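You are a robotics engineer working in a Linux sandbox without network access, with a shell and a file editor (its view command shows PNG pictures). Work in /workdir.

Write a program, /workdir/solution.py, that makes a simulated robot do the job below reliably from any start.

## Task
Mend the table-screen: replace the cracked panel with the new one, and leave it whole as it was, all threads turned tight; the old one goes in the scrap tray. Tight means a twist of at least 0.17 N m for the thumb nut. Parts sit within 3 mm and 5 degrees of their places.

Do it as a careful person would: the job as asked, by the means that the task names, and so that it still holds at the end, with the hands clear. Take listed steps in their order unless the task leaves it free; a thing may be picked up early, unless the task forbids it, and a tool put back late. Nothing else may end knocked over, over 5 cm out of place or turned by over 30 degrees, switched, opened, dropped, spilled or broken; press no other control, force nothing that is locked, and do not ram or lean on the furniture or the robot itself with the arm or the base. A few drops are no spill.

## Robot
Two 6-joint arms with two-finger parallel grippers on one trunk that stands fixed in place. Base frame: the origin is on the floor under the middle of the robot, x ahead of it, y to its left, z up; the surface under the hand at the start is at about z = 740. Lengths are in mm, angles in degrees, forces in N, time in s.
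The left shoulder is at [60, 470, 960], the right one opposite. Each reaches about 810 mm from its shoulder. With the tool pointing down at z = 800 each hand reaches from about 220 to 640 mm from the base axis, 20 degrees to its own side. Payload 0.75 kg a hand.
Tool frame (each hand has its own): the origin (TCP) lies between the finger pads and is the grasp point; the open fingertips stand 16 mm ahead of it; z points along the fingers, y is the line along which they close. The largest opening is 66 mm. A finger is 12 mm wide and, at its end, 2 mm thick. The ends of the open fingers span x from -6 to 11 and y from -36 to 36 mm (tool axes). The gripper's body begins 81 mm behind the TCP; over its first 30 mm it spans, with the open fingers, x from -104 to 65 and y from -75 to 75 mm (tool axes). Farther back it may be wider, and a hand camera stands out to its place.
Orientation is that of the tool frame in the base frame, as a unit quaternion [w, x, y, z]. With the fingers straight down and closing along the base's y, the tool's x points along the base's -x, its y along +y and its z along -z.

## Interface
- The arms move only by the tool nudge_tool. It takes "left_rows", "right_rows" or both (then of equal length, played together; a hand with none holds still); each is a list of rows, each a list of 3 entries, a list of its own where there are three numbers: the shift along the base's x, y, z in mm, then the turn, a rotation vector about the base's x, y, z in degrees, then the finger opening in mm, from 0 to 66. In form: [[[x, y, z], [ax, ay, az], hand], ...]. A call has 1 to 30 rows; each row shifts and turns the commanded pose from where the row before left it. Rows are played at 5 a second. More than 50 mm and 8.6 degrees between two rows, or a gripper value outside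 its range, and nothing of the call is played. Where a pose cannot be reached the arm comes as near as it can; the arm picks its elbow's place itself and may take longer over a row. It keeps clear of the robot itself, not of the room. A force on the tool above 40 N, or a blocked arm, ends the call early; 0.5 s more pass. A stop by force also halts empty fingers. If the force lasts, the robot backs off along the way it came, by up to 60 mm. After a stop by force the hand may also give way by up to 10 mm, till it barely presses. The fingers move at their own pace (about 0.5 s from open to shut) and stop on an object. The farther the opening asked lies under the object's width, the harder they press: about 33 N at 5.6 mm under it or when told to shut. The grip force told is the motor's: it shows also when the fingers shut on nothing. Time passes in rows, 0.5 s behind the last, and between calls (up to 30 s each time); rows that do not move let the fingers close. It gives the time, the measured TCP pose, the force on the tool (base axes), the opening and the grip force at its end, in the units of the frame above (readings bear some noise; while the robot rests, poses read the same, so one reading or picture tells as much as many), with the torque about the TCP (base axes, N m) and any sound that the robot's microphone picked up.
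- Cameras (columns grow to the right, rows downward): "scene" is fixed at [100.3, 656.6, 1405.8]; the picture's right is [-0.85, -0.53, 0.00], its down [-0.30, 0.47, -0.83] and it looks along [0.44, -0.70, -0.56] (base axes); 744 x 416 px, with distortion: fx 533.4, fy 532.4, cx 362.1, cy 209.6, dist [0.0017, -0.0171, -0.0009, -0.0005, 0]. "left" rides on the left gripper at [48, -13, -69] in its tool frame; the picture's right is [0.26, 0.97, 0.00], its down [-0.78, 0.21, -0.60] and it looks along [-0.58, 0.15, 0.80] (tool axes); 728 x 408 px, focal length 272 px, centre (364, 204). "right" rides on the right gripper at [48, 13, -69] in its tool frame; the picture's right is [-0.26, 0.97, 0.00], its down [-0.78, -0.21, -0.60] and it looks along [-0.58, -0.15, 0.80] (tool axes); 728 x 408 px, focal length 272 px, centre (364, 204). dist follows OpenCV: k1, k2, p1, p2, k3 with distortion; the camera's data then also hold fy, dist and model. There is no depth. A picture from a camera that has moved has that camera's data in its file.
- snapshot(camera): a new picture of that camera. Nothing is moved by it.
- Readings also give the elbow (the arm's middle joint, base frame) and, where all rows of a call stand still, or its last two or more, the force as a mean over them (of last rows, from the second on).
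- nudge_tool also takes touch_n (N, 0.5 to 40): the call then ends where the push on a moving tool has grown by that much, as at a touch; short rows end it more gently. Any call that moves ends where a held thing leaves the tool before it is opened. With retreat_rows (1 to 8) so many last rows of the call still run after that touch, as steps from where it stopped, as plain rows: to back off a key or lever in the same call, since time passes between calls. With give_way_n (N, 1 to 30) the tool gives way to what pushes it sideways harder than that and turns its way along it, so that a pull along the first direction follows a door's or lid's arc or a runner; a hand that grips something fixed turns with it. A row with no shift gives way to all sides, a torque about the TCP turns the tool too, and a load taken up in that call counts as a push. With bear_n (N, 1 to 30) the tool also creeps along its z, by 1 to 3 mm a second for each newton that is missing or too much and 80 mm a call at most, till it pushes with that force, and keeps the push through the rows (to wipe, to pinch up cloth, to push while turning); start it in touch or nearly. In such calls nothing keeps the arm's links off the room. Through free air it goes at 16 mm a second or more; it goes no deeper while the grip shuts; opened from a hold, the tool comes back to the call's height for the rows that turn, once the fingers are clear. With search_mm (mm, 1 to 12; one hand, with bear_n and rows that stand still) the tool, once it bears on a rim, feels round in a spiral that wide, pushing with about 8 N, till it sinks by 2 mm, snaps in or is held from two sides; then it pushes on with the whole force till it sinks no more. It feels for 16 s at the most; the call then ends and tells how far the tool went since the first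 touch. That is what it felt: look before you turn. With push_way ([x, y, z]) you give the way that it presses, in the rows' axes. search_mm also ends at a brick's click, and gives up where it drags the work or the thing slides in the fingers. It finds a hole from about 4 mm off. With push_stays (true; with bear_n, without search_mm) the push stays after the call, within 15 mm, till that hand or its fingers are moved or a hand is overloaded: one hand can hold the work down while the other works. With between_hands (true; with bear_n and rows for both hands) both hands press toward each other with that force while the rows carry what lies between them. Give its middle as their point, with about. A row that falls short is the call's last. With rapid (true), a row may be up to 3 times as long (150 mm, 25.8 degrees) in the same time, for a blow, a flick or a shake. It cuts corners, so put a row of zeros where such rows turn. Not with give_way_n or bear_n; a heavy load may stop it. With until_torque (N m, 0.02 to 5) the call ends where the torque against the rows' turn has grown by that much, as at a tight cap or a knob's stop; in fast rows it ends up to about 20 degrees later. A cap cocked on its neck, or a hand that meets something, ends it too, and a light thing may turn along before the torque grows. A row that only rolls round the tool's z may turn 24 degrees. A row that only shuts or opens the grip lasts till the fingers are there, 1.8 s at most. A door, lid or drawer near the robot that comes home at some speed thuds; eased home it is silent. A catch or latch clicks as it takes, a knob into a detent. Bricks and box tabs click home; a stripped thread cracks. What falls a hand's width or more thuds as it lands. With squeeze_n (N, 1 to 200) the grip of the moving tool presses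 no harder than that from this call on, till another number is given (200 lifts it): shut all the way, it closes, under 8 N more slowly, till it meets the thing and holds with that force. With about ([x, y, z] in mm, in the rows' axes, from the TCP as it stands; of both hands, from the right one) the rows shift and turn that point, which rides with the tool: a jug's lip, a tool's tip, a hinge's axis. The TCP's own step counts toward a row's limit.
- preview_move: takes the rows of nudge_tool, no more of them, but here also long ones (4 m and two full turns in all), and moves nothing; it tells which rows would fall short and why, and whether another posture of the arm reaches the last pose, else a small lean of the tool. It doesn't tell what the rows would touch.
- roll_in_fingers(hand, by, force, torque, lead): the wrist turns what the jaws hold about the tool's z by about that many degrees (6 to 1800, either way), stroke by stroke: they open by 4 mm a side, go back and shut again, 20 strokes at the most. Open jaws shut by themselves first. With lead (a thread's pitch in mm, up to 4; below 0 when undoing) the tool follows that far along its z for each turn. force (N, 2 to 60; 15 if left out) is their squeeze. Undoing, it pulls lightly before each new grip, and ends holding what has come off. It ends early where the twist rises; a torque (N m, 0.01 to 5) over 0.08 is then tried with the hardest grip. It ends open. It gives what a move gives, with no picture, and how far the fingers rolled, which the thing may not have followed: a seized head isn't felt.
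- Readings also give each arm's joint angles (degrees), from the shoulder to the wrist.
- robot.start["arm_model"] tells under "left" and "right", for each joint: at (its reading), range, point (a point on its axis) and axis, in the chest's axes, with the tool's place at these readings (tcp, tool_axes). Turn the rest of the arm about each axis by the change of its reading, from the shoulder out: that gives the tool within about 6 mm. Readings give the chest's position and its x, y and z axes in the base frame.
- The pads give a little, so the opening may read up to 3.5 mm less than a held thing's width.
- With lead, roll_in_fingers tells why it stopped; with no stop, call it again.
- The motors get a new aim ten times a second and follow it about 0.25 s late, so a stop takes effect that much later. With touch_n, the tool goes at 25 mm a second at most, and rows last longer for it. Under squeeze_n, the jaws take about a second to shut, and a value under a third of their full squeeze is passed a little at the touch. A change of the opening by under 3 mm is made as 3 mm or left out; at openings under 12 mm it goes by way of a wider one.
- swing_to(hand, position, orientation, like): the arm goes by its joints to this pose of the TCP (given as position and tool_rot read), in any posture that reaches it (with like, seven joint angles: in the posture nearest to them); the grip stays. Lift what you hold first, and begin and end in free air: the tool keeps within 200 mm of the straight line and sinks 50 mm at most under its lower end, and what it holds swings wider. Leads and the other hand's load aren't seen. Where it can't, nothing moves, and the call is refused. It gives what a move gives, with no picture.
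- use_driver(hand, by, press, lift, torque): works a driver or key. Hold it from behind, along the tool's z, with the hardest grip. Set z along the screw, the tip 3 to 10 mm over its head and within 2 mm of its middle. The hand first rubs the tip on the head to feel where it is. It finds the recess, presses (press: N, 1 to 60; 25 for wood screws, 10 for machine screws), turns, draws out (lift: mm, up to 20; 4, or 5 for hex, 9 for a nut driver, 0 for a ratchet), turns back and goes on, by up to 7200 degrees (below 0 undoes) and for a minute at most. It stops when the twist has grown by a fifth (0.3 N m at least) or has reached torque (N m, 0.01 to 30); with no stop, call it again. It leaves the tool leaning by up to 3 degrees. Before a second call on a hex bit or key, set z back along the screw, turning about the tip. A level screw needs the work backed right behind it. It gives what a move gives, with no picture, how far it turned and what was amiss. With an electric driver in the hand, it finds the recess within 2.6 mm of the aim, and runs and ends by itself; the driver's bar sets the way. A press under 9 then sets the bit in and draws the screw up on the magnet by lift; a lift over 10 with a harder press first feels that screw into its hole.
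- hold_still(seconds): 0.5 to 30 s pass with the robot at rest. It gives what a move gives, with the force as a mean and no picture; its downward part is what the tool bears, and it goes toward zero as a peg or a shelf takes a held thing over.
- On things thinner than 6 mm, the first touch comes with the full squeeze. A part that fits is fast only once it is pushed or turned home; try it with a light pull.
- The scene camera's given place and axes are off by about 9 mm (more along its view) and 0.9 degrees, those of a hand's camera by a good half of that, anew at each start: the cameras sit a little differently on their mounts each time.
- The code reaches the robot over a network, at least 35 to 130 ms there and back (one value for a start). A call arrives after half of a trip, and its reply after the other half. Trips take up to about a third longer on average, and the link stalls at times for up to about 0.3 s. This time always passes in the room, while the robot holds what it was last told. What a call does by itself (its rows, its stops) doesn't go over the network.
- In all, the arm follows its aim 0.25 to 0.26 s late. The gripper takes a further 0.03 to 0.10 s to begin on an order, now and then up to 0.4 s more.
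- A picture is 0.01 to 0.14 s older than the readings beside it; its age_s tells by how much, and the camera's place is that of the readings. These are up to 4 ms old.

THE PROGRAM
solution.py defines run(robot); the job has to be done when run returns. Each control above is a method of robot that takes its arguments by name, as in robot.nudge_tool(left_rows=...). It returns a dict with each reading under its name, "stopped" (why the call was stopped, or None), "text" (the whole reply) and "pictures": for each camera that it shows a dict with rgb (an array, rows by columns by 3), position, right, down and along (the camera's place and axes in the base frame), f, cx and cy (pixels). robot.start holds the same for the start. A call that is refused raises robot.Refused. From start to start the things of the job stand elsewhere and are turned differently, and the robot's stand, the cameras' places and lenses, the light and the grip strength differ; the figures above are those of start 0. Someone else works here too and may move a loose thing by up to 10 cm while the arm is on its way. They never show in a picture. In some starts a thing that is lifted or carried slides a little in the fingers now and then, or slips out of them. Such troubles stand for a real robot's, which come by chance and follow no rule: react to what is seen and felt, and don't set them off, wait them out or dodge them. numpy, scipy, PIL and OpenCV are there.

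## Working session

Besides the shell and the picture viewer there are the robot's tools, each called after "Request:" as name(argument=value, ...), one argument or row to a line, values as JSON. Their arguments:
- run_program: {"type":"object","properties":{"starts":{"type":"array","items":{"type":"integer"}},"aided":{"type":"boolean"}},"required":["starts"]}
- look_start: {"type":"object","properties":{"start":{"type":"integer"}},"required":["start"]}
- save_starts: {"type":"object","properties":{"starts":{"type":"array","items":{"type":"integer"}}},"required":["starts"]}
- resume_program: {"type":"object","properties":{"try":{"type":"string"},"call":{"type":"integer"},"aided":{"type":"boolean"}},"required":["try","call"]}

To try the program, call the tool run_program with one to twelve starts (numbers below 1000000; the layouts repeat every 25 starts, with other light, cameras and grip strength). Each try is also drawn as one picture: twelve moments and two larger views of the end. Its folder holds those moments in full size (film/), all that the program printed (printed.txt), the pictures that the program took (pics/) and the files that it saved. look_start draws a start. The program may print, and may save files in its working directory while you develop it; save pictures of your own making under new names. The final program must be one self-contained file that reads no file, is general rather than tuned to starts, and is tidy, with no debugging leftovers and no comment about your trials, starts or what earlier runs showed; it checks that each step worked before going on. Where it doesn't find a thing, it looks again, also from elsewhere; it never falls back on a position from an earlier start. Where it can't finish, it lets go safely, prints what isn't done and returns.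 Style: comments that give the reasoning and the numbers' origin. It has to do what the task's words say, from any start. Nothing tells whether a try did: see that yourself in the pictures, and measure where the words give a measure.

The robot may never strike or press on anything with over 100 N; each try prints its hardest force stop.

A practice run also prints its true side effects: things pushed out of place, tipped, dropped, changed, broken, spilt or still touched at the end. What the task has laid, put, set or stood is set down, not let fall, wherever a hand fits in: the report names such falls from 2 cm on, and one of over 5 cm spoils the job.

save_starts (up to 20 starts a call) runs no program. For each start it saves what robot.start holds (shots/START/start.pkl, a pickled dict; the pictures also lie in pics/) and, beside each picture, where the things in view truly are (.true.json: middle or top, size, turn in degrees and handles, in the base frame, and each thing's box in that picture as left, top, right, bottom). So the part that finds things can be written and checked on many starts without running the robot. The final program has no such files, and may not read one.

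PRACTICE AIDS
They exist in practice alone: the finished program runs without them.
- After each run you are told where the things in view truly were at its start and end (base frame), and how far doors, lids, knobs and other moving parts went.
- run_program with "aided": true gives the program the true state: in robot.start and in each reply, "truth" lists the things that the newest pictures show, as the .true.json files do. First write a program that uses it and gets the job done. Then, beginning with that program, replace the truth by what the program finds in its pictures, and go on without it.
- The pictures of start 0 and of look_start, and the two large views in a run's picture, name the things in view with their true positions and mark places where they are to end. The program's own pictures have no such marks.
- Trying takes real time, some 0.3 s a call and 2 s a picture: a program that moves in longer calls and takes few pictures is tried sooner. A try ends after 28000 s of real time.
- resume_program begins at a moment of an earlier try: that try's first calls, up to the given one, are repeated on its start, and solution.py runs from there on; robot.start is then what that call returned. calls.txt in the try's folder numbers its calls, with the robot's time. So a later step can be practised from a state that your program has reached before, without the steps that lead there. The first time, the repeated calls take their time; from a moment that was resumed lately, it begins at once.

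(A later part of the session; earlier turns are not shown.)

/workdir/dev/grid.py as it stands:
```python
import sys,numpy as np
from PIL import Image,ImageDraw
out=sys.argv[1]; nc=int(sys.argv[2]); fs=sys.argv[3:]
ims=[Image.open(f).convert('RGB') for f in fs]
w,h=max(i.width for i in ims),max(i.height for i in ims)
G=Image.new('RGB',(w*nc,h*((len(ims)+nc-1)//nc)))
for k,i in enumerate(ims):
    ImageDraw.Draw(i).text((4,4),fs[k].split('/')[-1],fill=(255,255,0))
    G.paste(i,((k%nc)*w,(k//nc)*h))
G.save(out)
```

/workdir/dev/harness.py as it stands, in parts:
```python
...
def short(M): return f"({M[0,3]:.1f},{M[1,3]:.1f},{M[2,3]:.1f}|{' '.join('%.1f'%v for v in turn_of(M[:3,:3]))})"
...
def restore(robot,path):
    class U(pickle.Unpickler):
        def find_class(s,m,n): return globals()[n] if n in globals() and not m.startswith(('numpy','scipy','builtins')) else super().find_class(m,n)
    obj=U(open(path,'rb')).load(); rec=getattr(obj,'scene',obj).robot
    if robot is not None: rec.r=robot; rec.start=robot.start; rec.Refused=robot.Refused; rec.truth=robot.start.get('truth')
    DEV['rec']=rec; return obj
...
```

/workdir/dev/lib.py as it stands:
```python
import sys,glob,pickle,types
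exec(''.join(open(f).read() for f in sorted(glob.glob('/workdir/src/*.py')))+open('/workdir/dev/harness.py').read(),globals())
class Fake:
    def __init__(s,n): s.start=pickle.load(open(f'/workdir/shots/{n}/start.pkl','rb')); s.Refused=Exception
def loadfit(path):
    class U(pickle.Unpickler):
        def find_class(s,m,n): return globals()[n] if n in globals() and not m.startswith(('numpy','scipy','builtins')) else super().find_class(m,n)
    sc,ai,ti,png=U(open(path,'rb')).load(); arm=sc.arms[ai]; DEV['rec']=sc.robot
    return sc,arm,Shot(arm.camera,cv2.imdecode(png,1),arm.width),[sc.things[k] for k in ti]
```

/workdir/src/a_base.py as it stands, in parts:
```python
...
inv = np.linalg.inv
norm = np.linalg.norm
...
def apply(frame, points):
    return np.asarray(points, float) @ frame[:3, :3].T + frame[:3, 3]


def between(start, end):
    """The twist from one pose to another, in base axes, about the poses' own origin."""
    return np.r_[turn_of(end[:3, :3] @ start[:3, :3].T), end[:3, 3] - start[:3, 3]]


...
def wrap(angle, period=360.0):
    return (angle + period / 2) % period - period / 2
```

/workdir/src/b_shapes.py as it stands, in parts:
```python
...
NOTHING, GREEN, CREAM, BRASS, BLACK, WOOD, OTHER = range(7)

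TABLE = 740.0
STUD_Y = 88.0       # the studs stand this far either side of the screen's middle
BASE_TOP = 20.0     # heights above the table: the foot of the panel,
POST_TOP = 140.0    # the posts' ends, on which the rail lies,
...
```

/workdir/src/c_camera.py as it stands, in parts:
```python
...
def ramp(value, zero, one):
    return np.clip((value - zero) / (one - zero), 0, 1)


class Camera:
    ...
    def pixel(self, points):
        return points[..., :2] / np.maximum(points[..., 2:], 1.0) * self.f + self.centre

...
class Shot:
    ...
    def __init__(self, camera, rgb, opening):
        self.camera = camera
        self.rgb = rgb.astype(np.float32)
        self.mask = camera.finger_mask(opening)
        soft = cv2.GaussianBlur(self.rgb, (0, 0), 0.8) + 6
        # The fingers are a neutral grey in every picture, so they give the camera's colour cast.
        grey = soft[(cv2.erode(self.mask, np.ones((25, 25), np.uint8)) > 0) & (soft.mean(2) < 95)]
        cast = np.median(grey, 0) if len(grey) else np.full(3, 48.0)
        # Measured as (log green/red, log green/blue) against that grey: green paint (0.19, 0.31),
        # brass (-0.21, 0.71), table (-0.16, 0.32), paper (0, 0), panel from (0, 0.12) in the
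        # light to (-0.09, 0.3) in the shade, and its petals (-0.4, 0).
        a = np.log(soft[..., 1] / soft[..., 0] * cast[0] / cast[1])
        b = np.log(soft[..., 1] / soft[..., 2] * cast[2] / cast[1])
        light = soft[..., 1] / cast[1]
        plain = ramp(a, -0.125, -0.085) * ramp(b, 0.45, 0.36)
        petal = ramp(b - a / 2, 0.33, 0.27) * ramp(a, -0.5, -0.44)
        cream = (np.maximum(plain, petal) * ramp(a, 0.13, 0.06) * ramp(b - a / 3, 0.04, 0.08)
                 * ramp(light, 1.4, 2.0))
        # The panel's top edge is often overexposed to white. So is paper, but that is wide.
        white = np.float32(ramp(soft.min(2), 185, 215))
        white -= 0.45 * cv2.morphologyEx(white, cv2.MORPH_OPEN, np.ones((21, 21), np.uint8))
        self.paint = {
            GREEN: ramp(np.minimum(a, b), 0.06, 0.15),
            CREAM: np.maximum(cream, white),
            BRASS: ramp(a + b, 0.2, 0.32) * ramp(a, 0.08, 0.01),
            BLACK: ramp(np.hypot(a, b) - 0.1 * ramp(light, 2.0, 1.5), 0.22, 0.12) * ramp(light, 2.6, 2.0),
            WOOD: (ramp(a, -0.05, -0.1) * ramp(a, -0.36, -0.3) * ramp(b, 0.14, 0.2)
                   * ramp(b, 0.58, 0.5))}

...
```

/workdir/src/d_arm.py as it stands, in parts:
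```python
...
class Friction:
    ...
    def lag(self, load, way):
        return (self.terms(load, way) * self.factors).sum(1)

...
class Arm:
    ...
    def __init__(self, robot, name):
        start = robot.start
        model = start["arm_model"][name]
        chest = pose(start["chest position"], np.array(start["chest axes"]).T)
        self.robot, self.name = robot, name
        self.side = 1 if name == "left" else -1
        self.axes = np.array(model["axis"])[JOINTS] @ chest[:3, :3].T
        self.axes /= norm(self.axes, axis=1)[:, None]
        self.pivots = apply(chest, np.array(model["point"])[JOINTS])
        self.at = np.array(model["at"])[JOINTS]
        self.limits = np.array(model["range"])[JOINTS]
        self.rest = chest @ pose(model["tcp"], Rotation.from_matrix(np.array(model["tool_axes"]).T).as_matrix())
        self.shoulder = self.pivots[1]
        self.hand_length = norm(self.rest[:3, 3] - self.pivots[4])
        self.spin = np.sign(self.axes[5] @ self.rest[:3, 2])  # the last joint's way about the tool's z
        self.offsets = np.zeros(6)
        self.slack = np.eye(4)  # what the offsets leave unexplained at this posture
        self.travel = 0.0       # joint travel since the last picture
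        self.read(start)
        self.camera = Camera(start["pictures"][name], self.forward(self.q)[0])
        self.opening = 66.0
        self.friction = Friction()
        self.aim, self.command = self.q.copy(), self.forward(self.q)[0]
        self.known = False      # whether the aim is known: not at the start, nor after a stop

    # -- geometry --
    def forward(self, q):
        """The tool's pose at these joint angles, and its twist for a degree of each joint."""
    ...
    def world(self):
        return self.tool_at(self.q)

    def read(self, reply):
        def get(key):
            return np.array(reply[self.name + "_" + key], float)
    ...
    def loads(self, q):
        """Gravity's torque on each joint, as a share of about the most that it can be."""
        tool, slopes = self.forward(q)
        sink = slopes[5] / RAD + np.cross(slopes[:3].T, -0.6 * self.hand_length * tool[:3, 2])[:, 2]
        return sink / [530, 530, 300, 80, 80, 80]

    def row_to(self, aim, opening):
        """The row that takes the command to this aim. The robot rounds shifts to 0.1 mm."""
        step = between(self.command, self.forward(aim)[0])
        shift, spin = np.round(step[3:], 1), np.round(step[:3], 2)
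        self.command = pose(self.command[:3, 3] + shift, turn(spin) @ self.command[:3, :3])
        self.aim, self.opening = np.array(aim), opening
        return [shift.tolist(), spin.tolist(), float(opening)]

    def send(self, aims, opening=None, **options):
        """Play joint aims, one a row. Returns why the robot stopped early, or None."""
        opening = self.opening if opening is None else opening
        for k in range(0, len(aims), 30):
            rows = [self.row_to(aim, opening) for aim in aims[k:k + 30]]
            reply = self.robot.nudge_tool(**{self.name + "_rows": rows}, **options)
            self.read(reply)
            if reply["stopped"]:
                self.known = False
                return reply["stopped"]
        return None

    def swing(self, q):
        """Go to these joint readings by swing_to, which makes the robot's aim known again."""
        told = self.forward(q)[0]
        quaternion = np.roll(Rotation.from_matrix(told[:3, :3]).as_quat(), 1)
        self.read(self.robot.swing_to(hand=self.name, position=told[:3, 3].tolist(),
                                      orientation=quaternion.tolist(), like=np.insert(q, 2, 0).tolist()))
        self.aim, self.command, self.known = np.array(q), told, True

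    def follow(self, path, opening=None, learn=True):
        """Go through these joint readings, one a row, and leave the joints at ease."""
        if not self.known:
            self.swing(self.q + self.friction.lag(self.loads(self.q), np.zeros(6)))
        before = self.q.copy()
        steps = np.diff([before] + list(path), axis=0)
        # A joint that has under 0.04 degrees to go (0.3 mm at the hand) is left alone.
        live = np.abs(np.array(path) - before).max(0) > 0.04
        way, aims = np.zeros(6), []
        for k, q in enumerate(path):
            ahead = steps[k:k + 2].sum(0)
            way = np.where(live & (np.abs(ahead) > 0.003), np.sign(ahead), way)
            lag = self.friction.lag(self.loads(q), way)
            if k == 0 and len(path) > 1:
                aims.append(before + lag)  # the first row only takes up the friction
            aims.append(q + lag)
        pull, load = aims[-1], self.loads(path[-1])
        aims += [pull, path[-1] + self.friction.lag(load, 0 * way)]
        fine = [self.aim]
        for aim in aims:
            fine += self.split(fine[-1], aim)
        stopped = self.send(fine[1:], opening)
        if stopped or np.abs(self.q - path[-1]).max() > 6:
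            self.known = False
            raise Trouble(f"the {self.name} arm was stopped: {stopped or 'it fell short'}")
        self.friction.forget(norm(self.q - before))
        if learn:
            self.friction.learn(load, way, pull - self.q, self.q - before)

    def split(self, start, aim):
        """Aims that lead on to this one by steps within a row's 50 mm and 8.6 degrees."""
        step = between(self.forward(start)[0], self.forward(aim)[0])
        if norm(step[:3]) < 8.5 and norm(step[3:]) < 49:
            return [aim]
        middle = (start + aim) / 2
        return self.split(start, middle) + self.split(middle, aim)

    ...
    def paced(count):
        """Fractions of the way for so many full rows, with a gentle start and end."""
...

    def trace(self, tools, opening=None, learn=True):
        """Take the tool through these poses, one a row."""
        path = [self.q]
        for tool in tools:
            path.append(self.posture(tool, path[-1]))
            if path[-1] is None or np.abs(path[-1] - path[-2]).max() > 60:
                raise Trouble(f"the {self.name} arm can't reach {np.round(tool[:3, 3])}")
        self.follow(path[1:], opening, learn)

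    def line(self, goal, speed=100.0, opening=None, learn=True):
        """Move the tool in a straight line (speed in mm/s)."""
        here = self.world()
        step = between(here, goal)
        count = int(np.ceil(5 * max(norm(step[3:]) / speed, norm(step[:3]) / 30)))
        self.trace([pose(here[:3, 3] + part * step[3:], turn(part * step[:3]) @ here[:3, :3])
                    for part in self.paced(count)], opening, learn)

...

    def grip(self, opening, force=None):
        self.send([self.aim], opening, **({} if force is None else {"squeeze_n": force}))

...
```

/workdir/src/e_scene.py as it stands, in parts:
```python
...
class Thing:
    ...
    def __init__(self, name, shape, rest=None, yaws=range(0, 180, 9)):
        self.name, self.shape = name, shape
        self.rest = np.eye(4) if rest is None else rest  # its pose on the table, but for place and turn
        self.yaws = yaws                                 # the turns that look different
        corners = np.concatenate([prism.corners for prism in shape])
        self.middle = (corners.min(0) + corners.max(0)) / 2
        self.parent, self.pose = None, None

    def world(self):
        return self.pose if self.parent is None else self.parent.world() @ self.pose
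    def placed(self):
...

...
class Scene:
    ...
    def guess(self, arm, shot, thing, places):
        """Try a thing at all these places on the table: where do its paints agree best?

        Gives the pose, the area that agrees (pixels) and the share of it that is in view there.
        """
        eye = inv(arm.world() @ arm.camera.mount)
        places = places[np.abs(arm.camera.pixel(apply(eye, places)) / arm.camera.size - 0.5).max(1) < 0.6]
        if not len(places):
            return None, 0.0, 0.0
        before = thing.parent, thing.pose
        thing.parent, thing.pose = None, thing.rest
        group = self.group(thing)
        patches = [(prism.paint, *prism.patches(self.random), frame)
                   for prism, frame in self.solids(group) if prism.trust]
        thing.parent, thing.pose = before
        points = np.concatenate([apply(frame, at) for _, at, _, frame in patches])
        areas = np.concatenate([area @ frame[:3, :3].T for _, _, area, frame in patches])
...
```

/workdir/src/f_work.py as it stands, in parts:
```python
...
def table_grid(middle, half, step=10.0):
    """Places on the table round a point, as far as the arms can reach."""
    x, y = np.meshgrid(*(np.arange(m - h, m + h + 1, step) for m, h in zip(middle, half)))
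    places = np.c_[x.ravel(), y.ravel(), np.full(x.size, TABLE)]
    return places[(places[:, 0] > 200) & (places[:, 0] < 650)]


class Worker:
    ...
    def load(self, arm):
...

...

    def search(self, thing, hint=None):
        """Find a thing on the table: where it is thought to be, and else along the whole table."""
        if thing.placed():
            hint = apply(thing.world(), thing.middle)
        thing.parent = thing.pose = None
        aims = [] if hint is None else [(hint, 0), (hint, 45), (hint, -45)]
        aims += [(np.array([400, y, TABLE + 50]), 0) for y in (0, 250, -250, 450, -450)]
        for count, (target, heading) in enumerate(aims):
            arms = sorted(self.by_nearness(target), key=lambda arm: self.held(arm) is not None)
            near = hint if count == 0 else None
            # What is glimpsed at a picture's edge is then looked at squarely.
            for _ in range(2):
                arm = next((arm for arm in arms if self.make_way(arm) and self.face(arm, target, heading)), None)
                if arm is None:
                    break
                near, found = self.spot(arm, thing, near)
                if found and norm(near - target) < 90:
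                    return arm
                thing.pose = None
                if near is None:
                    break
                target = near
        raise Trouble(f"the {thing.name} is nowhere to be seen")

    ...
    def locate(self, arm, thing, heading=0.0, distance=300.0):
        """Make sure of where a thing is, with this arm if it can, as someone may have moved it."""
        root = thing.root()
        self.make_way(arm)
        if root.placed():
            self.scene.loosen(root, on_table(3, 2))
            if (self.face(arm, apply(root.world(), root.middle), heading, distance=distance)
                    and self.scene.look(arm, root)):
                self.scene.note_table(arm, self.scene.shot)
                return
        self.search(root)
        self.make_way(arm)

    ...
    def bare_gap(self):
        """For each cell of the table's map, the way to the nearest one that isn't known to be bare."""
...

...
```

View /workdir/start0/pics/000_scene.png

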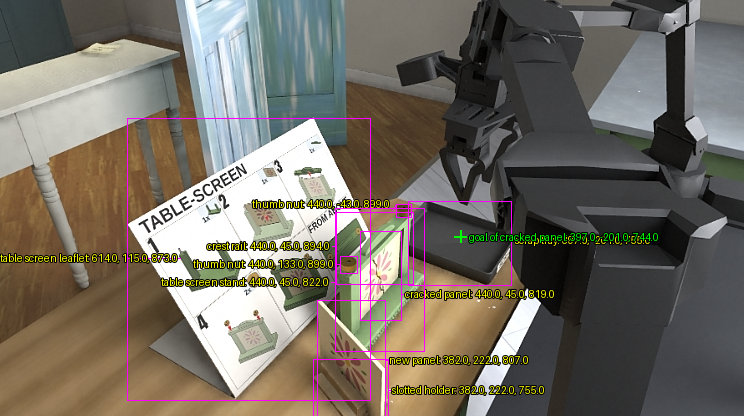

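```bash
cd /workdir; tail -8 runs/019_start10/calls.txt | cut -c1-600; python3 - <<'E'
import pickle
C,L=pickle.load(open('runs/019_start10/calls.pkl','rb'))
for c in C[-5:]:
    print(c[0],c[1],{k:(v if not k.endswith('rows') else v[:8]) for k,v in c[2].items()}); print({k:v for k,v in c[3].items() if k.startswith('right')},c[4])
E
python3 dev/grid.py /tmp/g.png 2 runs/019_start10/film/11_340s.png runs/019_start10/L0159_33r.jpg runs/019_start10/film/10_292s.png runs/019_start10/bare.png
```

```text
153 324.1 s snapshot
154 326.4 s nudge_tool
155 327.9 s nudge_tool
156 331.5 s nudge_tool
157 332.8 s nudge_tool
158 335.1 s nudge_tool
159 335.2 s snapshot
160 339.7 s nudge_tool
156 nudge_tool {'right_rows': [[[0.1, -0.0, -0.0], [-0.99, 0.16, 22.35], 0.0], [[0.0, -0.1, -0.0], [-0.99, 0.15, 22.36], 0.0], [[0.1, 0.0, -0.0], [-0.98, 0.16, 22.36], 0.0], [[0.0, 0.1, -0.0], [-0.99, 0.16, 22.35], 0.0], [[0.0, -0.0, -0.0], [-0.99, 0.15, 22.36], 0.0], [[0.1, 0.0, -0.0], [-0.98, 0.16, 22.36], 0.0], [[-0.0, 0.1, -0.0], [-0.99, 0.16, 22.35], 0.0], [[-0.0, 0.0, -0.0], [-0.99, 0.15, 22.36], 0.0]]}
{'right_position': [443.2, -90.1, 916.4], 'right_tool_rot': [0.017, 0.957, 0.288, 0.009], 'right_wrist_force': [-6.7, -6.3, -0.1], 'right_torque': [0.04, -0.13, 0.0], 'right_grip_width': 24.4, 'right_grasp_force': 9.8, 'right_joint angles': [45.6, 40.9, 0.0, 55.2, -2.2, 84.0, -167.8], 'right_elbow': [229.0, -298.0, 1148.1], "right joints allow a turn about the tool's z of": [340.0, 0.0]} []
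157 nudge_tool {'right_rows': [[[0.0, -0.0, -0.0], [-0.0, 0.0, 0.0], 0.0]], 'squeeze_n': 200}
{'right_position': [443.2, -90.1, 916.4], 'right_tool_rot': [0.017, 0.957, 0.29, 0.009], 'right_wrist_force': [1.6, 0.0, 0.5], 'right_mean force': [-1.93, -2.2, 0.02], 'right_torque': [-0.07, 0.12, 0.01], 'right_grip_width': 23.7, 'right_grasp_force': 31.9, 'right_joint angles': [45.5, 40.9, 0.0, 55.2, -2.1, 84.0, -168.0], 'right_elbow': [229.0, -298.0, 1148.1], "right joints allow a turn about the tool's z of": [340.0, 0.0]} []
158 nudge_tool {'right_rows': [[[1.4, 1.2, 10.8], [0.8, -0.78, -0.08], 0.0], [[-0.1, -0.1, 2.6], [-0.0, -0.0, -0.01], 0.0], [[-0.2, -0.2, 5.2], [-0.0, -0.01, -0.04], 0.0], [[-0.1, -0.2, 5.3], [-0.0, 0.0, -0.03], 0.0], [[-0.2, -0.1, 5.2], [-0.0, 0.0, -0.03], 0.0], [[-0.1, -0.1, 2.7], [-0.0, 0.0, -0.02], 0.0], [[-0.0, -0.1, 1.0], [-0.0, 0.0, -0.01], 0.0], [[-0.0, 0.0, 0.0], [-0.0, 0.0, 0.0], 0.0]]}
{'right_position': [443.5, -89.7, 936.3], 'right_tool_rot': [0.017, 0.957, 0.289, 0.006], 'right_wrist_force': [-1.7, -2.2, -2.7], 'right_torque': [0.19, -0.04, 0.0], 'right_grip_width': 23.7, 'right_grasp_force': 31.9, 'right_joint angles': [45.5, 40.9, 0.0, 51.4, -2.1, 88.1, -168.1], 'right_elbow': [229.0, -298.0, 1148.1], "right joints allow a turn about the tool's z of": [340.0, 0.0]} []
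159 snapshot {'camera': 'right'}
{} ['taken']
160 nudge_tool {'right_rows': [[[1.5, 1.7, 8.0], [0.71, -0.64, -0.08], 0.0], [[-2.5, -2.6, 17.4], [0.0, 0.0, -0.1], 0.0], [[-6.5, -6.6, 34.3], [0.01, 0.02, -0.19], 0.0], [[-8.4, -8.4, 33.7], [0.0, 0.05, -0.19], 0.0], [[-4.9, -4.8, 16.5], [0.01, 0.03, -0.1], 0.0], [[-4.5, -2.9, 0.6], [-0.93, 0.72, 0.11], 0.0], [[-1.1, 2.4, -3.5], [0.28, -0.2, -3.32], 0.0], [[-3.2, 3.7, -7.2], [0.29, -0.1, -6.67], 0.0]]}
{'right_position': [426.0, -105.9, 1035.0], 'right_tool_rot': [0.017, 0.959, 0.284, 0.004], 'right_wrist_force': [7.0, 7.1, 4.7], 'right_torque': [-0.03, 0.18, 0.01], 'right_grip_width': 0.0, 'right_grasp_force': 25.4, 'right_joint angles': [45.6, 36.3, 0.0, 40.5, -2.0, 103.6, -168.0], 'right_elbow': [218.2, -308.9, 1166.1], "right joints allow a turn about the tool's z of": [340.0, 0.0]} ['heard: thud', 'stopped in row 6 (right hand): the held thing left the tool; the commanded pose is now the measured one']
```

View /tmp/g.png

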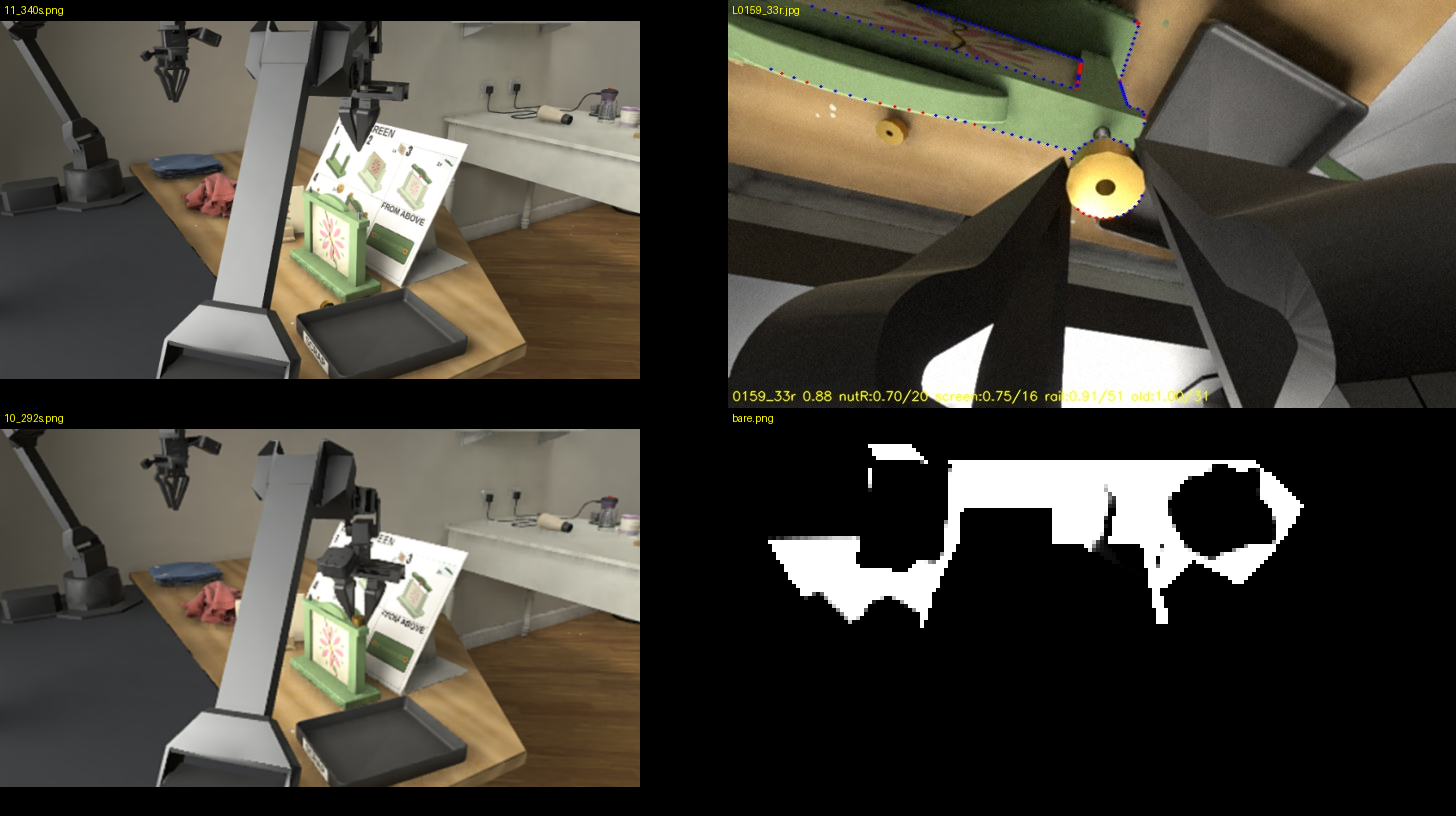

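```bash
cd /workdir; tail -12 runs/019_start3/log.txt | head -3; grep -n "fit" runs/019_start3/log.txt | tail -2; ls runs/019_start3/L*.pkl | tail -1; cat > /tmp/a.py <<'E'
exec(open('/workdir/dev/lib.py').read())
f=sorted(glob.glob('/workdir/runs/019_start3/L*.pkl'))[-1]
sc,arm,shot,things=loadfit(f)
eye=inv(arm.world()@arm.camera.mount); p=arm.camera.pixel(apply(eye@things[0].world(),things[0].middle)); print(p)
x,y=np.int32(p)
im=np.uint8(shot.rgb)
for r in range(y-36,y+37,9): print(' '.join('%3d,%3d,%3d '%tuple(im[r,c]) for c in range(x-40,x+41,10)))
cv2.imwrite('/tmp/g.png',np.hstack([im[...,::-1],cv2.cvtColor(np.uint8(255*shot.paint[BRASS]),cv2.COLOR_GRAY2BGR)]))
E
python3 /tmp/a.py
cat > /tmp/b.py <<'E'
exec(open('/workdir/dev/lib.py').read())
job=restore(None,'/workdir/runs/019_start0/ck_offr.pkl')
for t in job.scene.things:
    if t.placed(): print(t.name,short(t.world()))
g=job.bare_gap()
for i in range(6,32): print(int(job.scene.cells[i,0,0]),''.join('#' if v<0 else '.' if v<15 else 'o' if v<25 else 'O' for v in g[i,30:120]))
print(job.arms[0].hand_length, job.arms[0].shoulder, job.arms[1].shoulder)
E
python3 /tmp/b.py
```

```text
    arm=job.unscrew(nut); checkpoint(job,'off'+nut.name[0]); job.park(arm); report(job,nut.name); checkpoint(job,'parked'+nut.name[0])
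                                                             ~~~~~~~~^^^^^
  File "solution.py", line 1487, in park
32:[106 215s]   fit l 0.99 nutL:1.00/16 screen:0.96/11 rail:1.00/26 old:1.00/9 s2.3 nutL(-0.3,-0.0,19.7|-0.0 -179.7 -0.1) screen(430.7,-39.0,739.7|0.1 0.1 2.0)
34:[113 242s]   fit l 0.28 nutL:0.28/35 s0.3 nutL(310.1,30.3,740.0|0.0 0.0 180.0)
runs/019_start3/L0113_21l.pkl
[355.82 118.42]
220,184,127  192,161,108  163,135, 89   99, 79, 46   74, 58, 30   93, 74, 42  145,117, 75  182,151, 98  203,168,112 
217,182,124  189,157,106  156,128, 87   70, 51, 20   72, 48, 15   66, 46, 18  109, 87, 56  178,147, 98  206,173,115 
216,181,124  192,162,111  152,117, 72  255,228,116  255,235,122  255,228,119  126, 90, 44  171,141, 97  208,174,117 
215,180,123  199,167,115  254,241,130  254,243,133  254,244,134  255,238,127  255,237,125  178,150,103  213,177,121 
212,178,120  201,167,115  255,255,167  255,254,162  122,101, 37  253,249,142  255,254,150  200,168,115  209,176,120 
204,167,111  201,165,111  255,255,191  255,255,185   67, 38,  0  255,255,176  254,254,168  206,171,115  209,174,119 
201,165,109  198,163,108  255,255,206  254,254,198  255,255,201  254,254,208  255,255,193  196,162,107  205,171,117 
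203,166,107  198,161,103  192,157,102  255,255,222  255,254,232  254,254,240  196,161,105  200,166,110  203,169,113 
203,165,106  202,165,106  196,160,103  199,163,107  190,154, 99  188,153, 98  190,156,101  195,161,106  200,164,108 
screen (431.6,38.9,739.4|-0.0 0.1 0.9)
rail (431.9,38.9,879.3|-0.1 0.1 0.8)
left thumb nut (422.7,359.7,740.0|-0.0 -0.0 -179.9)
right thumb nut (433.2,-49.3,921.7|0.7 0.5 -138.8)
cracked panel (431.8,39.0,759.5|-0.0 0.1 0.8)
new panel (382.1,221.1,748.0|0.0 -0.0 66.8)
holder (382.1,221.1,748.0|0.0 -0.0 66.8)
scrap tray (394.2,-202.3,739.9|-0.0 0.0 178.9)
leaflet (436.3,43.5,740.0|0.0 -0.0 -0.4)
210 ##########################################################################################
220 ##########################################################################################
230 ##########################################################################################
240 ##########################################################################################
250 ##########################################################################################
260 ##########################################################################################
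270 ##########################################################################################
280 ##########################################################################################
290 ##########################################################################################
300 ##########.###################.....................#######################################
310 ##########.##################..ooooooooooooooooooo...............#........................
320 ##########.##################.ooOOOOOOOOOOOOOOOOOooooooooooo.#...#..oooooooooooooooooooo..
330 ##########.##################.oOOOOOOOOOOOOOOOOOOOOOOOOOOOo..######.ooOOOOOOOOOOOOOOOOo..#
340 ##########.##################.oOOOOOOOOOOOOOOOOOOOOOOOOOOOo.#######..oOOOOOOOOOOOOOOooo.##
350 ##########.##################.oOOOOOOOOOOOOOOOOOOOOOOOOOOOo.....####.oOOOOOOOOOOOOOOo...##
360 ##########.##################.oOOOOOOOOOOOOOOOOOOOOOOOOOOOooooo..###.oOOOOOOOOOOOOOoo.####
370 ##########.################...oOOOOOOOOOOOOOOOOOOOOOOOOOOOOOOoo..###.oOOOOOOOOOOOOOo..####
380 ##########.################.oooOoooooooooooooooooooooooOOOOOOo..####.oOOOOOOOOOOOOOo.#####
390 ##########.################.oOOOo.....................oooOOOOo.#####.oOOOOOOOOOOOOOo.#####
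400 ##########.################.oOOOo.###################...oooOOo.#####.oOOOOOOOOOOOOOo.#####
410 ###########################.oOOOo.#####################...oOOo..###..oOOOOOOOOOOOOOo..####
420 ##########################..oOOOo.#####################.#.oOOoo..##.ooOOOOOOOOOOOOOoo..###
430 ##########################.ooOOOo.#####################...oOoooo..#.oOOOOOOOOOOOOOOOoo..##
440 ##########################.oOOooo.#####################.ooooo.......oOOOOOOOOOOOOOOOOoo..#
450 ##########################.oOOo...#####################.oo....##..oooOOOOOOOOOOOOOOOOOoo..
460 ########..################.oOoo.#######################.oo.#.####.oOOOOOOOOOOOOOOOOOOOOo..
199.7205547759169 [ 60.  470.1 959.9] [  60.  -469.9  959.9]
```

View /tmp/g.png

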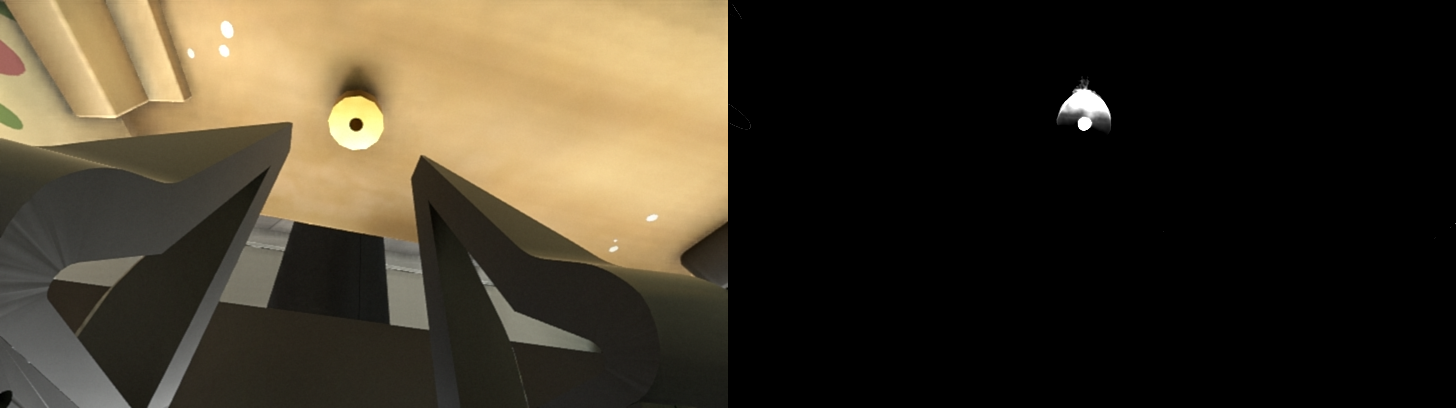

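```bash
cd /workdir; python3 - <<'E'
import pickle,glob
for f in sorted(glob.glob('runs/019_start*/calls.pkl')):
    C,L=pickle.load(open(f,'rb')); out=[]
    for c in C:
        for s in('left','right'):
            r=c[2].get(s+'_rows')
            if r and r[-1][2]==0 and c[3][s+'_grasp_force']>25: out.append(f"{c[0]}{s[0]}:{c[3][s+'_grip_width']}/{c[3][s+'_grasp_force']:.0f}")
    print(f,' '.join(out))
E
cat runs/019_start10/printed.txt | tail; cat shots/10/pics/000_scene.true.json | head -c 2500
```

```text
runs/019_start0/calls.pkl 37l:22.7/33 38l:22.7/33 39l:22.7/33 40l:22.7/34 54l:22.7/33 55l:22.2/33 87l:23.8/32 88l:23.8/32 90l:23.8/31 91l:23.8/32 92l:23.8/32 93l:23.8/32 156r:23.4/31 157r:23.4/32
runs/019_start1/calls.pkl 38l:22.8/34 39l:22.8/33 40l:22.8/33 41l:22.8/33 55l:22.4/33 56l:22.0/33 91l:24.0/32 92l:24.0/33 94l:24.0/32 95l:24.0/33 96l:24.0/33 116r:22.4/33 117r:22.0/33 160r:24.0/32 161r:24.0/33 163r:24.0/32 164r:24.0/32 165r:24.0/32 166r:24.0/32
runs/019_start10/calls.pkl 94l:23.7/32 95l:23.7/33 97l:23.7/32 98l:23.7/32 99l:23.7/32 157r:23.7/32 158r:23.7/32 160r:0.0/25
runs/019_start3/calls.pkl 39r:22.7/33 40r:22.7/33 41r:22.7/33 42r:22.7/33 59l:23.8/32 60l:23.8/33 104l:22.1/32 105l:22.1/32 107l:22.1/32 108l:22.1/32 109l:22.1/32 110l:22.1/31
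CRASH Trouble('the right arm was stopped: stopped in row 6 (right hand): the held thing left the tool; the commanded pose is now the measured one')
{"time_s": 0.0, "things": [{"name": "new panel", "centre": [409.0, 220.0, 807.0], "size": [161.0, 6.0, 118.0], "yaw": -13.0, "tilt": 0, "foot_top_z": [748.0, 866.0], "box": [304, 191, 354, 247]}, {"name": "crest rail", "centre": [440.0, -5.0, 894.0], "size": [208.0, 24.0, 29.0], "yaw": -90.0, "tilt": 0, "foot_top_z": [880.0, 909.0], "box": [351, 197, 429, 242]}, {"name": "thumb nut", "centre": [440.0, 83.0, 899.0], "size": [25.0, 25.0, 15.0], "yaw": -90.0, "tilt": 0, "foot_top_z": [892.0, 907.0], "box": [354, 189, 368, 200]}, {"name": "thumb nut", "centre": [440.0, -93.0, 899.0], "size": [25.0, 25.0, 15.0], "yaw": -90.0, "tilt": 0, "foot_top_z": [892.0, 907.0], "box": [409, 219, 425, 232]}, {"name": "cracked panel", "centre": [440.0, -5.0, 819.0], "size": [161.0, 6.0, 118.0], "yaw": -90.0, "tilt": 0, "foot_top_z": [760.0, 878.0], "box": [363, 211, 406, 299]}, {"name": "scrap tray", "top": [386.0, -234.0, 744.0], "size": [164.0, 214.0], "yaw": -96.0}, {"name": "scrap tray", "centre": [386.0, -234.0, 755.0], "size": [170.0, 220.0, 30.0], "yaw": -96.0, "tilt": 0, "foot_top_z": [740.0, 770.0], "box": [344, 310, 543, 426]}, {"name": "slotted holder", "centre": [409.0, 220.0, 755.0], "size": [100.0, 70.0, 30.0], "yaw": -13.0, "tilt": 0, "foot_top_z": [740.0, 770.0], "box": [303, 238, 344, 262]}, {"name": "table screen stand", "centre": [440.0, -5.0, 822.0], "size": [220.0, 84.0, 165.0], "yaw": -90.0, "tilt": 0, "foot_top_z": [740.0, 905.0], "box": [337, 205, 442, 327]}, {"name": "table screen leaflet", "centre": [610.0, 94.0, 873.0], "size": [420.0, 193.0, 265.0], "yaw": -87.0, "tilt": 0, "foot_top_z": [740.0, 1005.0], "box": [359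, 111, 545, 310]}, {"name": "red t-shirt", "centre": [383.0, 500.0, 770.0], "corners": [[290.0, 595.0, 755.0], [373.0, 394.0, 753.0], [496.0, 464.0, 746.0], [384.0, 600.0, 749.0]], "top_z": 828.0, "own_corners": [[306.0, 521.0, 742.0], [372.0, 471.0, 745.0], [371.0, 414.0, 741.0], [328.0, 589.0, 741.0]], "lies_open": 0.18, "neck": [482.0, 475.0, 749.0], "box": [210, 196, 227, 220]}]}
```

```bash
cd /workdir; python3 - <<'E'
import re
def sub(f,a,b,n=1):
    s=open(f).read(); assert s.count(a)>=1,(f,a); open(f,'w').write(s.replace(a,b) if n==0 else s.replace(a,b,n))
# camera: glare on brass
sub('src/c_camera.py','''        self.paint = {
            GREEN''','''        # Where the lamp is mirrored in a nut, red and green are overexposed but blue is not.
        glare = ramp(soft[..., :2].min(2), 235, 250) * ramp(soft[..., 2], 255, 240)
        self.paint = {
            GREEN''')
sub('src/c_camera.py','BRASS: ramp(a + b, 0.2, 0.32) * ramp(a, 0.08, 0.01),','BRASS: np.maximum(ramp(a + b, 0.2, 0.32) * ramp(a, 0.08, 0.01), glare),')
# arm: stops
sub('src/d_arm.py','''        self.known = False      # whether the aim is known: not at the start, nor after a stop
''','')
sub('src/d_arm.py','''            if reply["stopped"]:
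                self.known = False
                return reply["stopped"]''','''            if reply["stopped"]:
                # After a stop the robot takes the pose that it measures as its command.
                self.aim, self.command = self.q.copy(), self.forward(self.q)[0]
                return reply["stopped"]''')
sub('src/d_arm.py','''which makes the robot's aim known again."""''','''which makes the robot's aim known."""''')
sub('src/d_arm.py','self.aim, self.command, self.known = np.array(q), told, True','self.aim, self.command = np.array(q), told')
sub('src/d_arm.py','''    def follow(self, path, opening=None, learn=True):
        """Go through these joint readings, one a row, and leave the joints at ease."""
        if not self.known:
            self.swing(self.q + self.friction.lag(self.loads(self.q), np.zeros(6)))
''','''    def follow(self, path, learn=True, ease=True):
        """Go through these joint readings, one a row. Then ease the joints, or else keep pushing."""
''')
sub('src/d_arm.py','''        aims += [pull, path[-1] + self.friction.lag(load, 0 * way)]
        fine = [self.aim]
        for aim in aims:
            fine += self.split(fine[-1], aim)
        stopped = self.send(fine[1:], opening)
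        if stopped or np.abs(self.q - path[-1]).max() > 6:
            self.known = False
''','''        aims += [pull, path[-1] + self.friction.lag(load, 0 * way) if ease else pull]
        stopped = self.send(aims)
        if stopped or np.abs(self.q - path[-1]).max() > 6:
''')
sub('src/d_arm.py','''        opening = self.opening if opening is None else opening
        for k in range(0, len(aims), 30):
            rows = [self.row_to(aim, opening) for aim in aims[k:k + 30]]''','''        opening = self.opening if opening is None else opening
        aims = [part for last, aim in zip([self.aim] + aims, aims) for part in self.split(last, aim)]
        for k in range(0, len(aims), 30):
            rows = [self.row_to(aim, opening) for aim in aims[k:k + 30]]''')
sub('src/d_arm.py','''        step = between(self.forward(start)[0], self.forward(aim)[0])
        if norm(step[:3]) < 8.5 and norm(step[3:]) < 49:
            return [aim]''','''        step = between(self.forward(start)[0], self.forward(aim)[0])
        only_rolls = norm((aim - start)[:5]) < 1e-6
        if norm(step[:3]) < (23.5 if only_rolls else 8.5) and norm(step[3:]) < 49:
            return [aim]''')
sub('src/d_arm.py','def trace(self, tools, opening=None, learn=True):','def trace(self, tools, **manner):')
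sub('src/d_arm.py','self.follow(path[1:], opening, learn)','self.follow(path[1:], **manner)')
sub('src/d_arm.py','def line(self, goal, speed=100.0, opening=None, learn=True):','def line(self, goal, speed=100.0, **manner):')
sub('src/d_arm.py','for part in self.paced(count)], opening, learn)','for part in self.paced(count)], **manner)')
sub('src/d_arm.py','''    def grip(self, opening, force=None):''','''    def relax(self, opening=None):
        """Stop pushing: aim the joints at just where they are."""
        self.send([self.q + self.friction.lag(self.loads(self.q), np.zeros(6))], opening)

    def grip(self, opening, force=None):''')
# things: breadth
sub('src/e_scene.py','''        self.parent, self.pose = None, None

    def world''','''        self.parent, self.pose = None, None

    def world''')
sub('src/e_scene.py','''        places = places[np.abs(arm.camera.pixel(apply(eye, places)) / arm.camera.size - 0.5).max(1) < 0.6]
''','''        places = places[np.abs(arm.camera.pixel(apply(eye, places)) / arm.camera.size - 0.5).max(1) < 0.6]
        places = places[places[:, 0] > TABLE_FRONT + thing.breadth]
''')
sub('src/e_scene.py','''        self.middle = (corners.min(0) + corners.max(0)) / 2
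''','''        self.middle = (corners.min(0) + corners.max(0)) / 2
        self.breadth = np.ptp(corners, axis=0)[:2].min() / 2
''')
sub('src/b_shapes.py','''TABLE = 740.0
''','''TABLE = 740.0
TABLE_FRONT = 210.0  # the robot's own stand reaches about this far
''')
sub('src/f_work.py','''    places = np.c_[x.ravel(), y.ravel(), np.full(x.size, TABLE)]
    return places[(places[:, 0] > 200) & (places[:, 0] < 650)]''','''    return np.c_[x.ravel(), y.ravel(), np.full(x.size, TABLE)][x.ravel() < 650]''')
sub('src/f_work.py','''    def search(self, thing, hint=None):''','''    def search(self, thing, hint=None, heading=0.0):''')
sub('src/f_work.py','[(hint, 0), (hint, 45), (hint, -45)]','[(hint, heading), (hint, wrap(heading + 45, 135)), (hint, wrap(heading - 45, 135))]')
sub('src/f_work.py','''        self.search(root)
''','''        self.search(root, heading=heading)
''')
E
grep -n "known" src/*.py | head; sed -n 1,30p runs/019_start0/log.txt | cut -c1-200
```

```text
src/d_arm.py:182:        """Go to these joint readings by swing_to, which makes the robot's aim known."""
src/e_scene.py:179:        known = inv(self.cov)
src/e_scene.py:196:                step = np.linalg.solve(known + gained, rows.T @ (trust * way) - known @ change)
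src/e_scene.py:209:        self.surprise = np.sqrt(change @ known @ change)
src/e_scene.py:211:            self.cov = inv(known + gained)
src/f_work.py:224:        """For each cell of the table's map, the way to the nearest one that isn't known to be bare."""
[16 24s]   fit r 0.91 screen:0.98/53 rail:0.80/50 nutL:1.00/7 nutR:0.90/15 old:1.00/22 s1.4 screen(435.3,28.0,740.0|0.0 0.0 -4.4)
[18 33s]   fit r 0.92 screen:1.00/57 rail:0.81/46 nutL:0.81/12 nutR:0.98/24 old:0.97/22 s1.8 screen(439.2,40.5,740.0|-0.0 -0.0 -0.5)
[20 40s]   fit r 0.94 screen:0.98/37 rail:0.92/52 nutL:0.89/13 nutR:0.87/18 old:1.00/21 s0.6 screen(439.3,40.7,740.0|-0.0 -0.0 -0.5)
[23 50s]   fit l 0.88 screen:0.99/56 rail:0.77/50 nutL:0.97/26 nutR:0.49/12 old:0.97/24 s2.0 screen(436.9,42.8,740.0|-0.0 -0.0 -0.3)
[25 59s]   fit l 0.85 screen:0.90/43 rail:0.73/52 nutL:0.83/16 nutR:1.00/8 old:1.00/22 s1.0 screen(436.3,43.5,740.0|0.0 -0.0 -0.4)
[28 70s]   fit r 0.99 tray:0.99/27 s1.4 tray(394.2,-202.3,739.9|-0.0 0.0 178.9)
[31 77s]   fit l 0.91 new:0.91/55 s0.6 new(382.4,220.4,748.0|0.0 -0.0 66.8)
[31 77s] EST screen(437.4,43.6,740.1|-0.0 -0.0 -0.3) new panel(382.4,220.4,748.0|0.0 -0.0 66.8) scrap tray(394.5,-202.5,739.9|-0.0 0.0 178.8)
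[31 77s] [ 1.8   0.51 -0.57 -3.74 -0.01 -0.87] [ 0.54 -0.04  0.29 -1.68  0.25 -5.09]
[31 77s] CHECKPOINT survey
[31 77s] work at (427.4,38.6,740.1|-0.0 -0.0 -0.3)
[34 85s]   fit l 0.98 screen:0.89/4 rail:1.00/14 nutL:0.97/29 s0.8 screen(436.6,43.5,740.0|-0.0 -0.0 -0.3)
[43 100s]   fit l 0.95 screen:0.73/6 rail:1.00/13 nutL:0.97/30 s0.6 screen(429.9,41.9,740.0|-0.0 0.0 -0.0)
[43 100s] CHECKPOINT moved
[45 106s]   fit l 0.95 screen:0.99/60 rail:0.86/42 nutL:1.00/15 old:0.97/25 s0.9 screen(429.7,41.8,740.0|-0.0 -0.0 -0.1)
[48 111s]   fit l 0.96 screen:0.99/34 rail:0.96/50 nutL:0.89/32 old:1.00/37 s1.2 screen(430.5,41.6,740.0|-0.0 0.0 -0.1)
[53 119s]   fit l 0.90 screen:0.91/41 rail:0.91/40 nutL:0.78/36 old:0.97/37 s1.3 screen(430.6,41.5,740.0|-0.1 0.0 -0.1)
[53 119s] stroke 0 152.17 (430.6,41.5,740.0|-0.1 0.0 -0.1)
[58 129s]   fit l 0.91 screen:0.96/42 rail:0.88/40 nutL:0.82/33 old:0.97/37 s1.1 screen(430.5,41.5,740.0|-0.1 0.0 -0.2)
[58 129s] stroke 1 153.16 (430.5,41.5,740.0|-0.1 0.0 -0.2)
[63 140s]   fit l 0.91 screen:0.89/42 rail:0.92/41 nutL:0.86/37 old:0.97/37 s1.1 screen(430.2,41.4,740.0|-0.1 0.0 0.1)
[63 140s] stroke 2 154.06 (430.2,41.4,740.0|-0.1 0.0 0.1)
[68 151s]   fit l 0.91 screen:0.85/42 rail:0.94/40 nutL:0.91/35 old:0.95/37 s1.1 screen(430.5,41.3,740.0|-0.1 -0.0 0.0)
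[68 151s] stroke 3 155.14 (430.5,41.3,740.0|-0.1 -0.0 0.0)
[73 162s]   fit l 0.91 screen:0.92/42 rail:0.87/40 nutL:0.89/35 old:0.97/37 s1.0 screen(430.3,41.3,740.0|-0.1 0.0 0.0)
[74 164s] stroke 4 156.15 (430.3,41.3,740.0|-0.1 0.0 0.0)
[79 174s]   fit l 0.90 screen:0.81/42 rail:0.90/44 nutL:0.94/33 old:0.97/37 s1.1 screen(430.2,41.4,739.9|-0.1 0.0 0.0)
[79 174s] stroke 5 157.24 (430.2,41.4,739.9|-0.1 0.0 0.0)
[84 185s]   fit l 0.93 screen:0.86/42 rail:0.90/44 nutL:1.00/33 old:0.97/37 s1.1 screen(430.6,41.6,739.8|-0.1 -0.0 0.0)
[84 185s] stroke 6 158.24 (430.6,41.6,739.8|-0.1 -0.0 0.0)
```

```bash
cd /workdir; python3 - <<'E'
import json,glob
for n in range(25):
    T={}
    for f in glob.glob(f'shots/{n}/pics/*.true.json'):
        for t in json.load(open(f))['things']:
            if 'centre' in t: T[t['name']]=t
    s=T['table screen stand']['centre']
    def rel(k):
        if k not in T: return '   ?'
        c=T[k]['centre']; return f"({c[0]-s[0]:5.0f},{c[1]-s[1]:5.0f},{T[k].get('yaw',0):5.0f})"
    oth=[k for k in T if k not in('table screen stand','new panel','scrap tray','crest rail','thumb nut','cracked panel','slotted holder','table screen leaflet')]
    print(n,s[:2],'new',rel('new panel'),'tray',rel('scrap tray'),[(k,[int(v) for v in (T[k]['centre'][0]-s[0],T[k]['centre'][1]-s[1])], min([int(c[1]-s[1]) for c in T[k].get('corners',[[0,999]])])) for k in oth if abs(T[k]['centre'][1]-s[1])<650])
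E
```

```text
0 [440.0, 45.0] new (  -58,  177,  -23) tray (  -43, -246,  -91) []
1 [490.0, 95.0] new (  -36,  213,   10) tray (  -69, -244,  -90) []
2 [440.0, 95.0] new ( -100,  210,   34) tray (   -8, -243,  -89) []
3 [440.0, -55.0] new (  -99,  206,   12) tray (  -71, -247,  -91) []
4 [490.0, 95.0] new (  -85,  183,   -1) tray (  -69, -224,  -89) []
5 [440.0, 45.0] new (  -60,  184,   -7) tray (  -39, -242,  -92) []
6 [440.0, -55.0] new (  -11,  196,   -9) tray (  -74, -213,  -91) [('red t-shirt', [-57, 505], 399)]
7 [440.0, 95.0] new (  -64,  173,   -4) tray (  -65, -234,  -86) []
8 [440.0, 95.0] new (  -63,  180,    4) tray (  -15, -237,  -93) [('red t-shirt', [-57, 505], 399)]
9 [440.0, 45.0] new (  -56,  169,  -10) tray (  -67, -221,  -87) []
10 [440.0, -5.0] new (  -31,  225,  -13) tray (  -54, -229,  -96) [('red t-shirt', [-57, 505], 399)]
11 [440.0, 145.0] new (  -47,  171,    5) tray (  -49, -235,  -96) []
12 [440.0, -55.0] new (  -97,  195,   -7) tray (  -42, -236,  -91) [('red t-shirt', [-57, 505], 399)]
13 [440.0, -55.0] new (  -87,  211,  -16) tray (  -23, -228,  -82) []
14 [440.0, 95.0] new (  -62,  170,  -12) tray (  -36, -239,  -88) [('red t-shirt', [-57, 505], 399)]
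15 [440.0, -5.0] new (  -76,  188,    7) tray (  -71, -222,  -92) []
16 [440.0, -5.0] new (  -66,  182,  -30) tray (   22, -233,  -82) []
17 [490.0, 95.0] new (  -76,  189,   26) tray (  -38, -240,  -92) []
18 [440.0, 95.0] new (  -27,  195,   30) tray (  -40, -228,  -95) []
19 [440.0, 95.0] new (  -56,  195,  -20) tray (    0, -224,  -89) []
20 [440.0, -5.0] new (  -11,  177,   15) tray (   -3, -225,  -88) []
21 [490.0, 95.0] new (  -42,  227,  -33) tray (    2, -214,  -91) []
22 [440.0, 45.0] new (  -68,  216,  -18) tray (  -38, -227,  -92) []
23 [440.0, -55.0] new ( -100,  179,  -15) tray (   21, -231,  -94) []
24 [440.0, -5.0] new (  -28,  188,  -16) tray (  -66, -229,  -92) []
```

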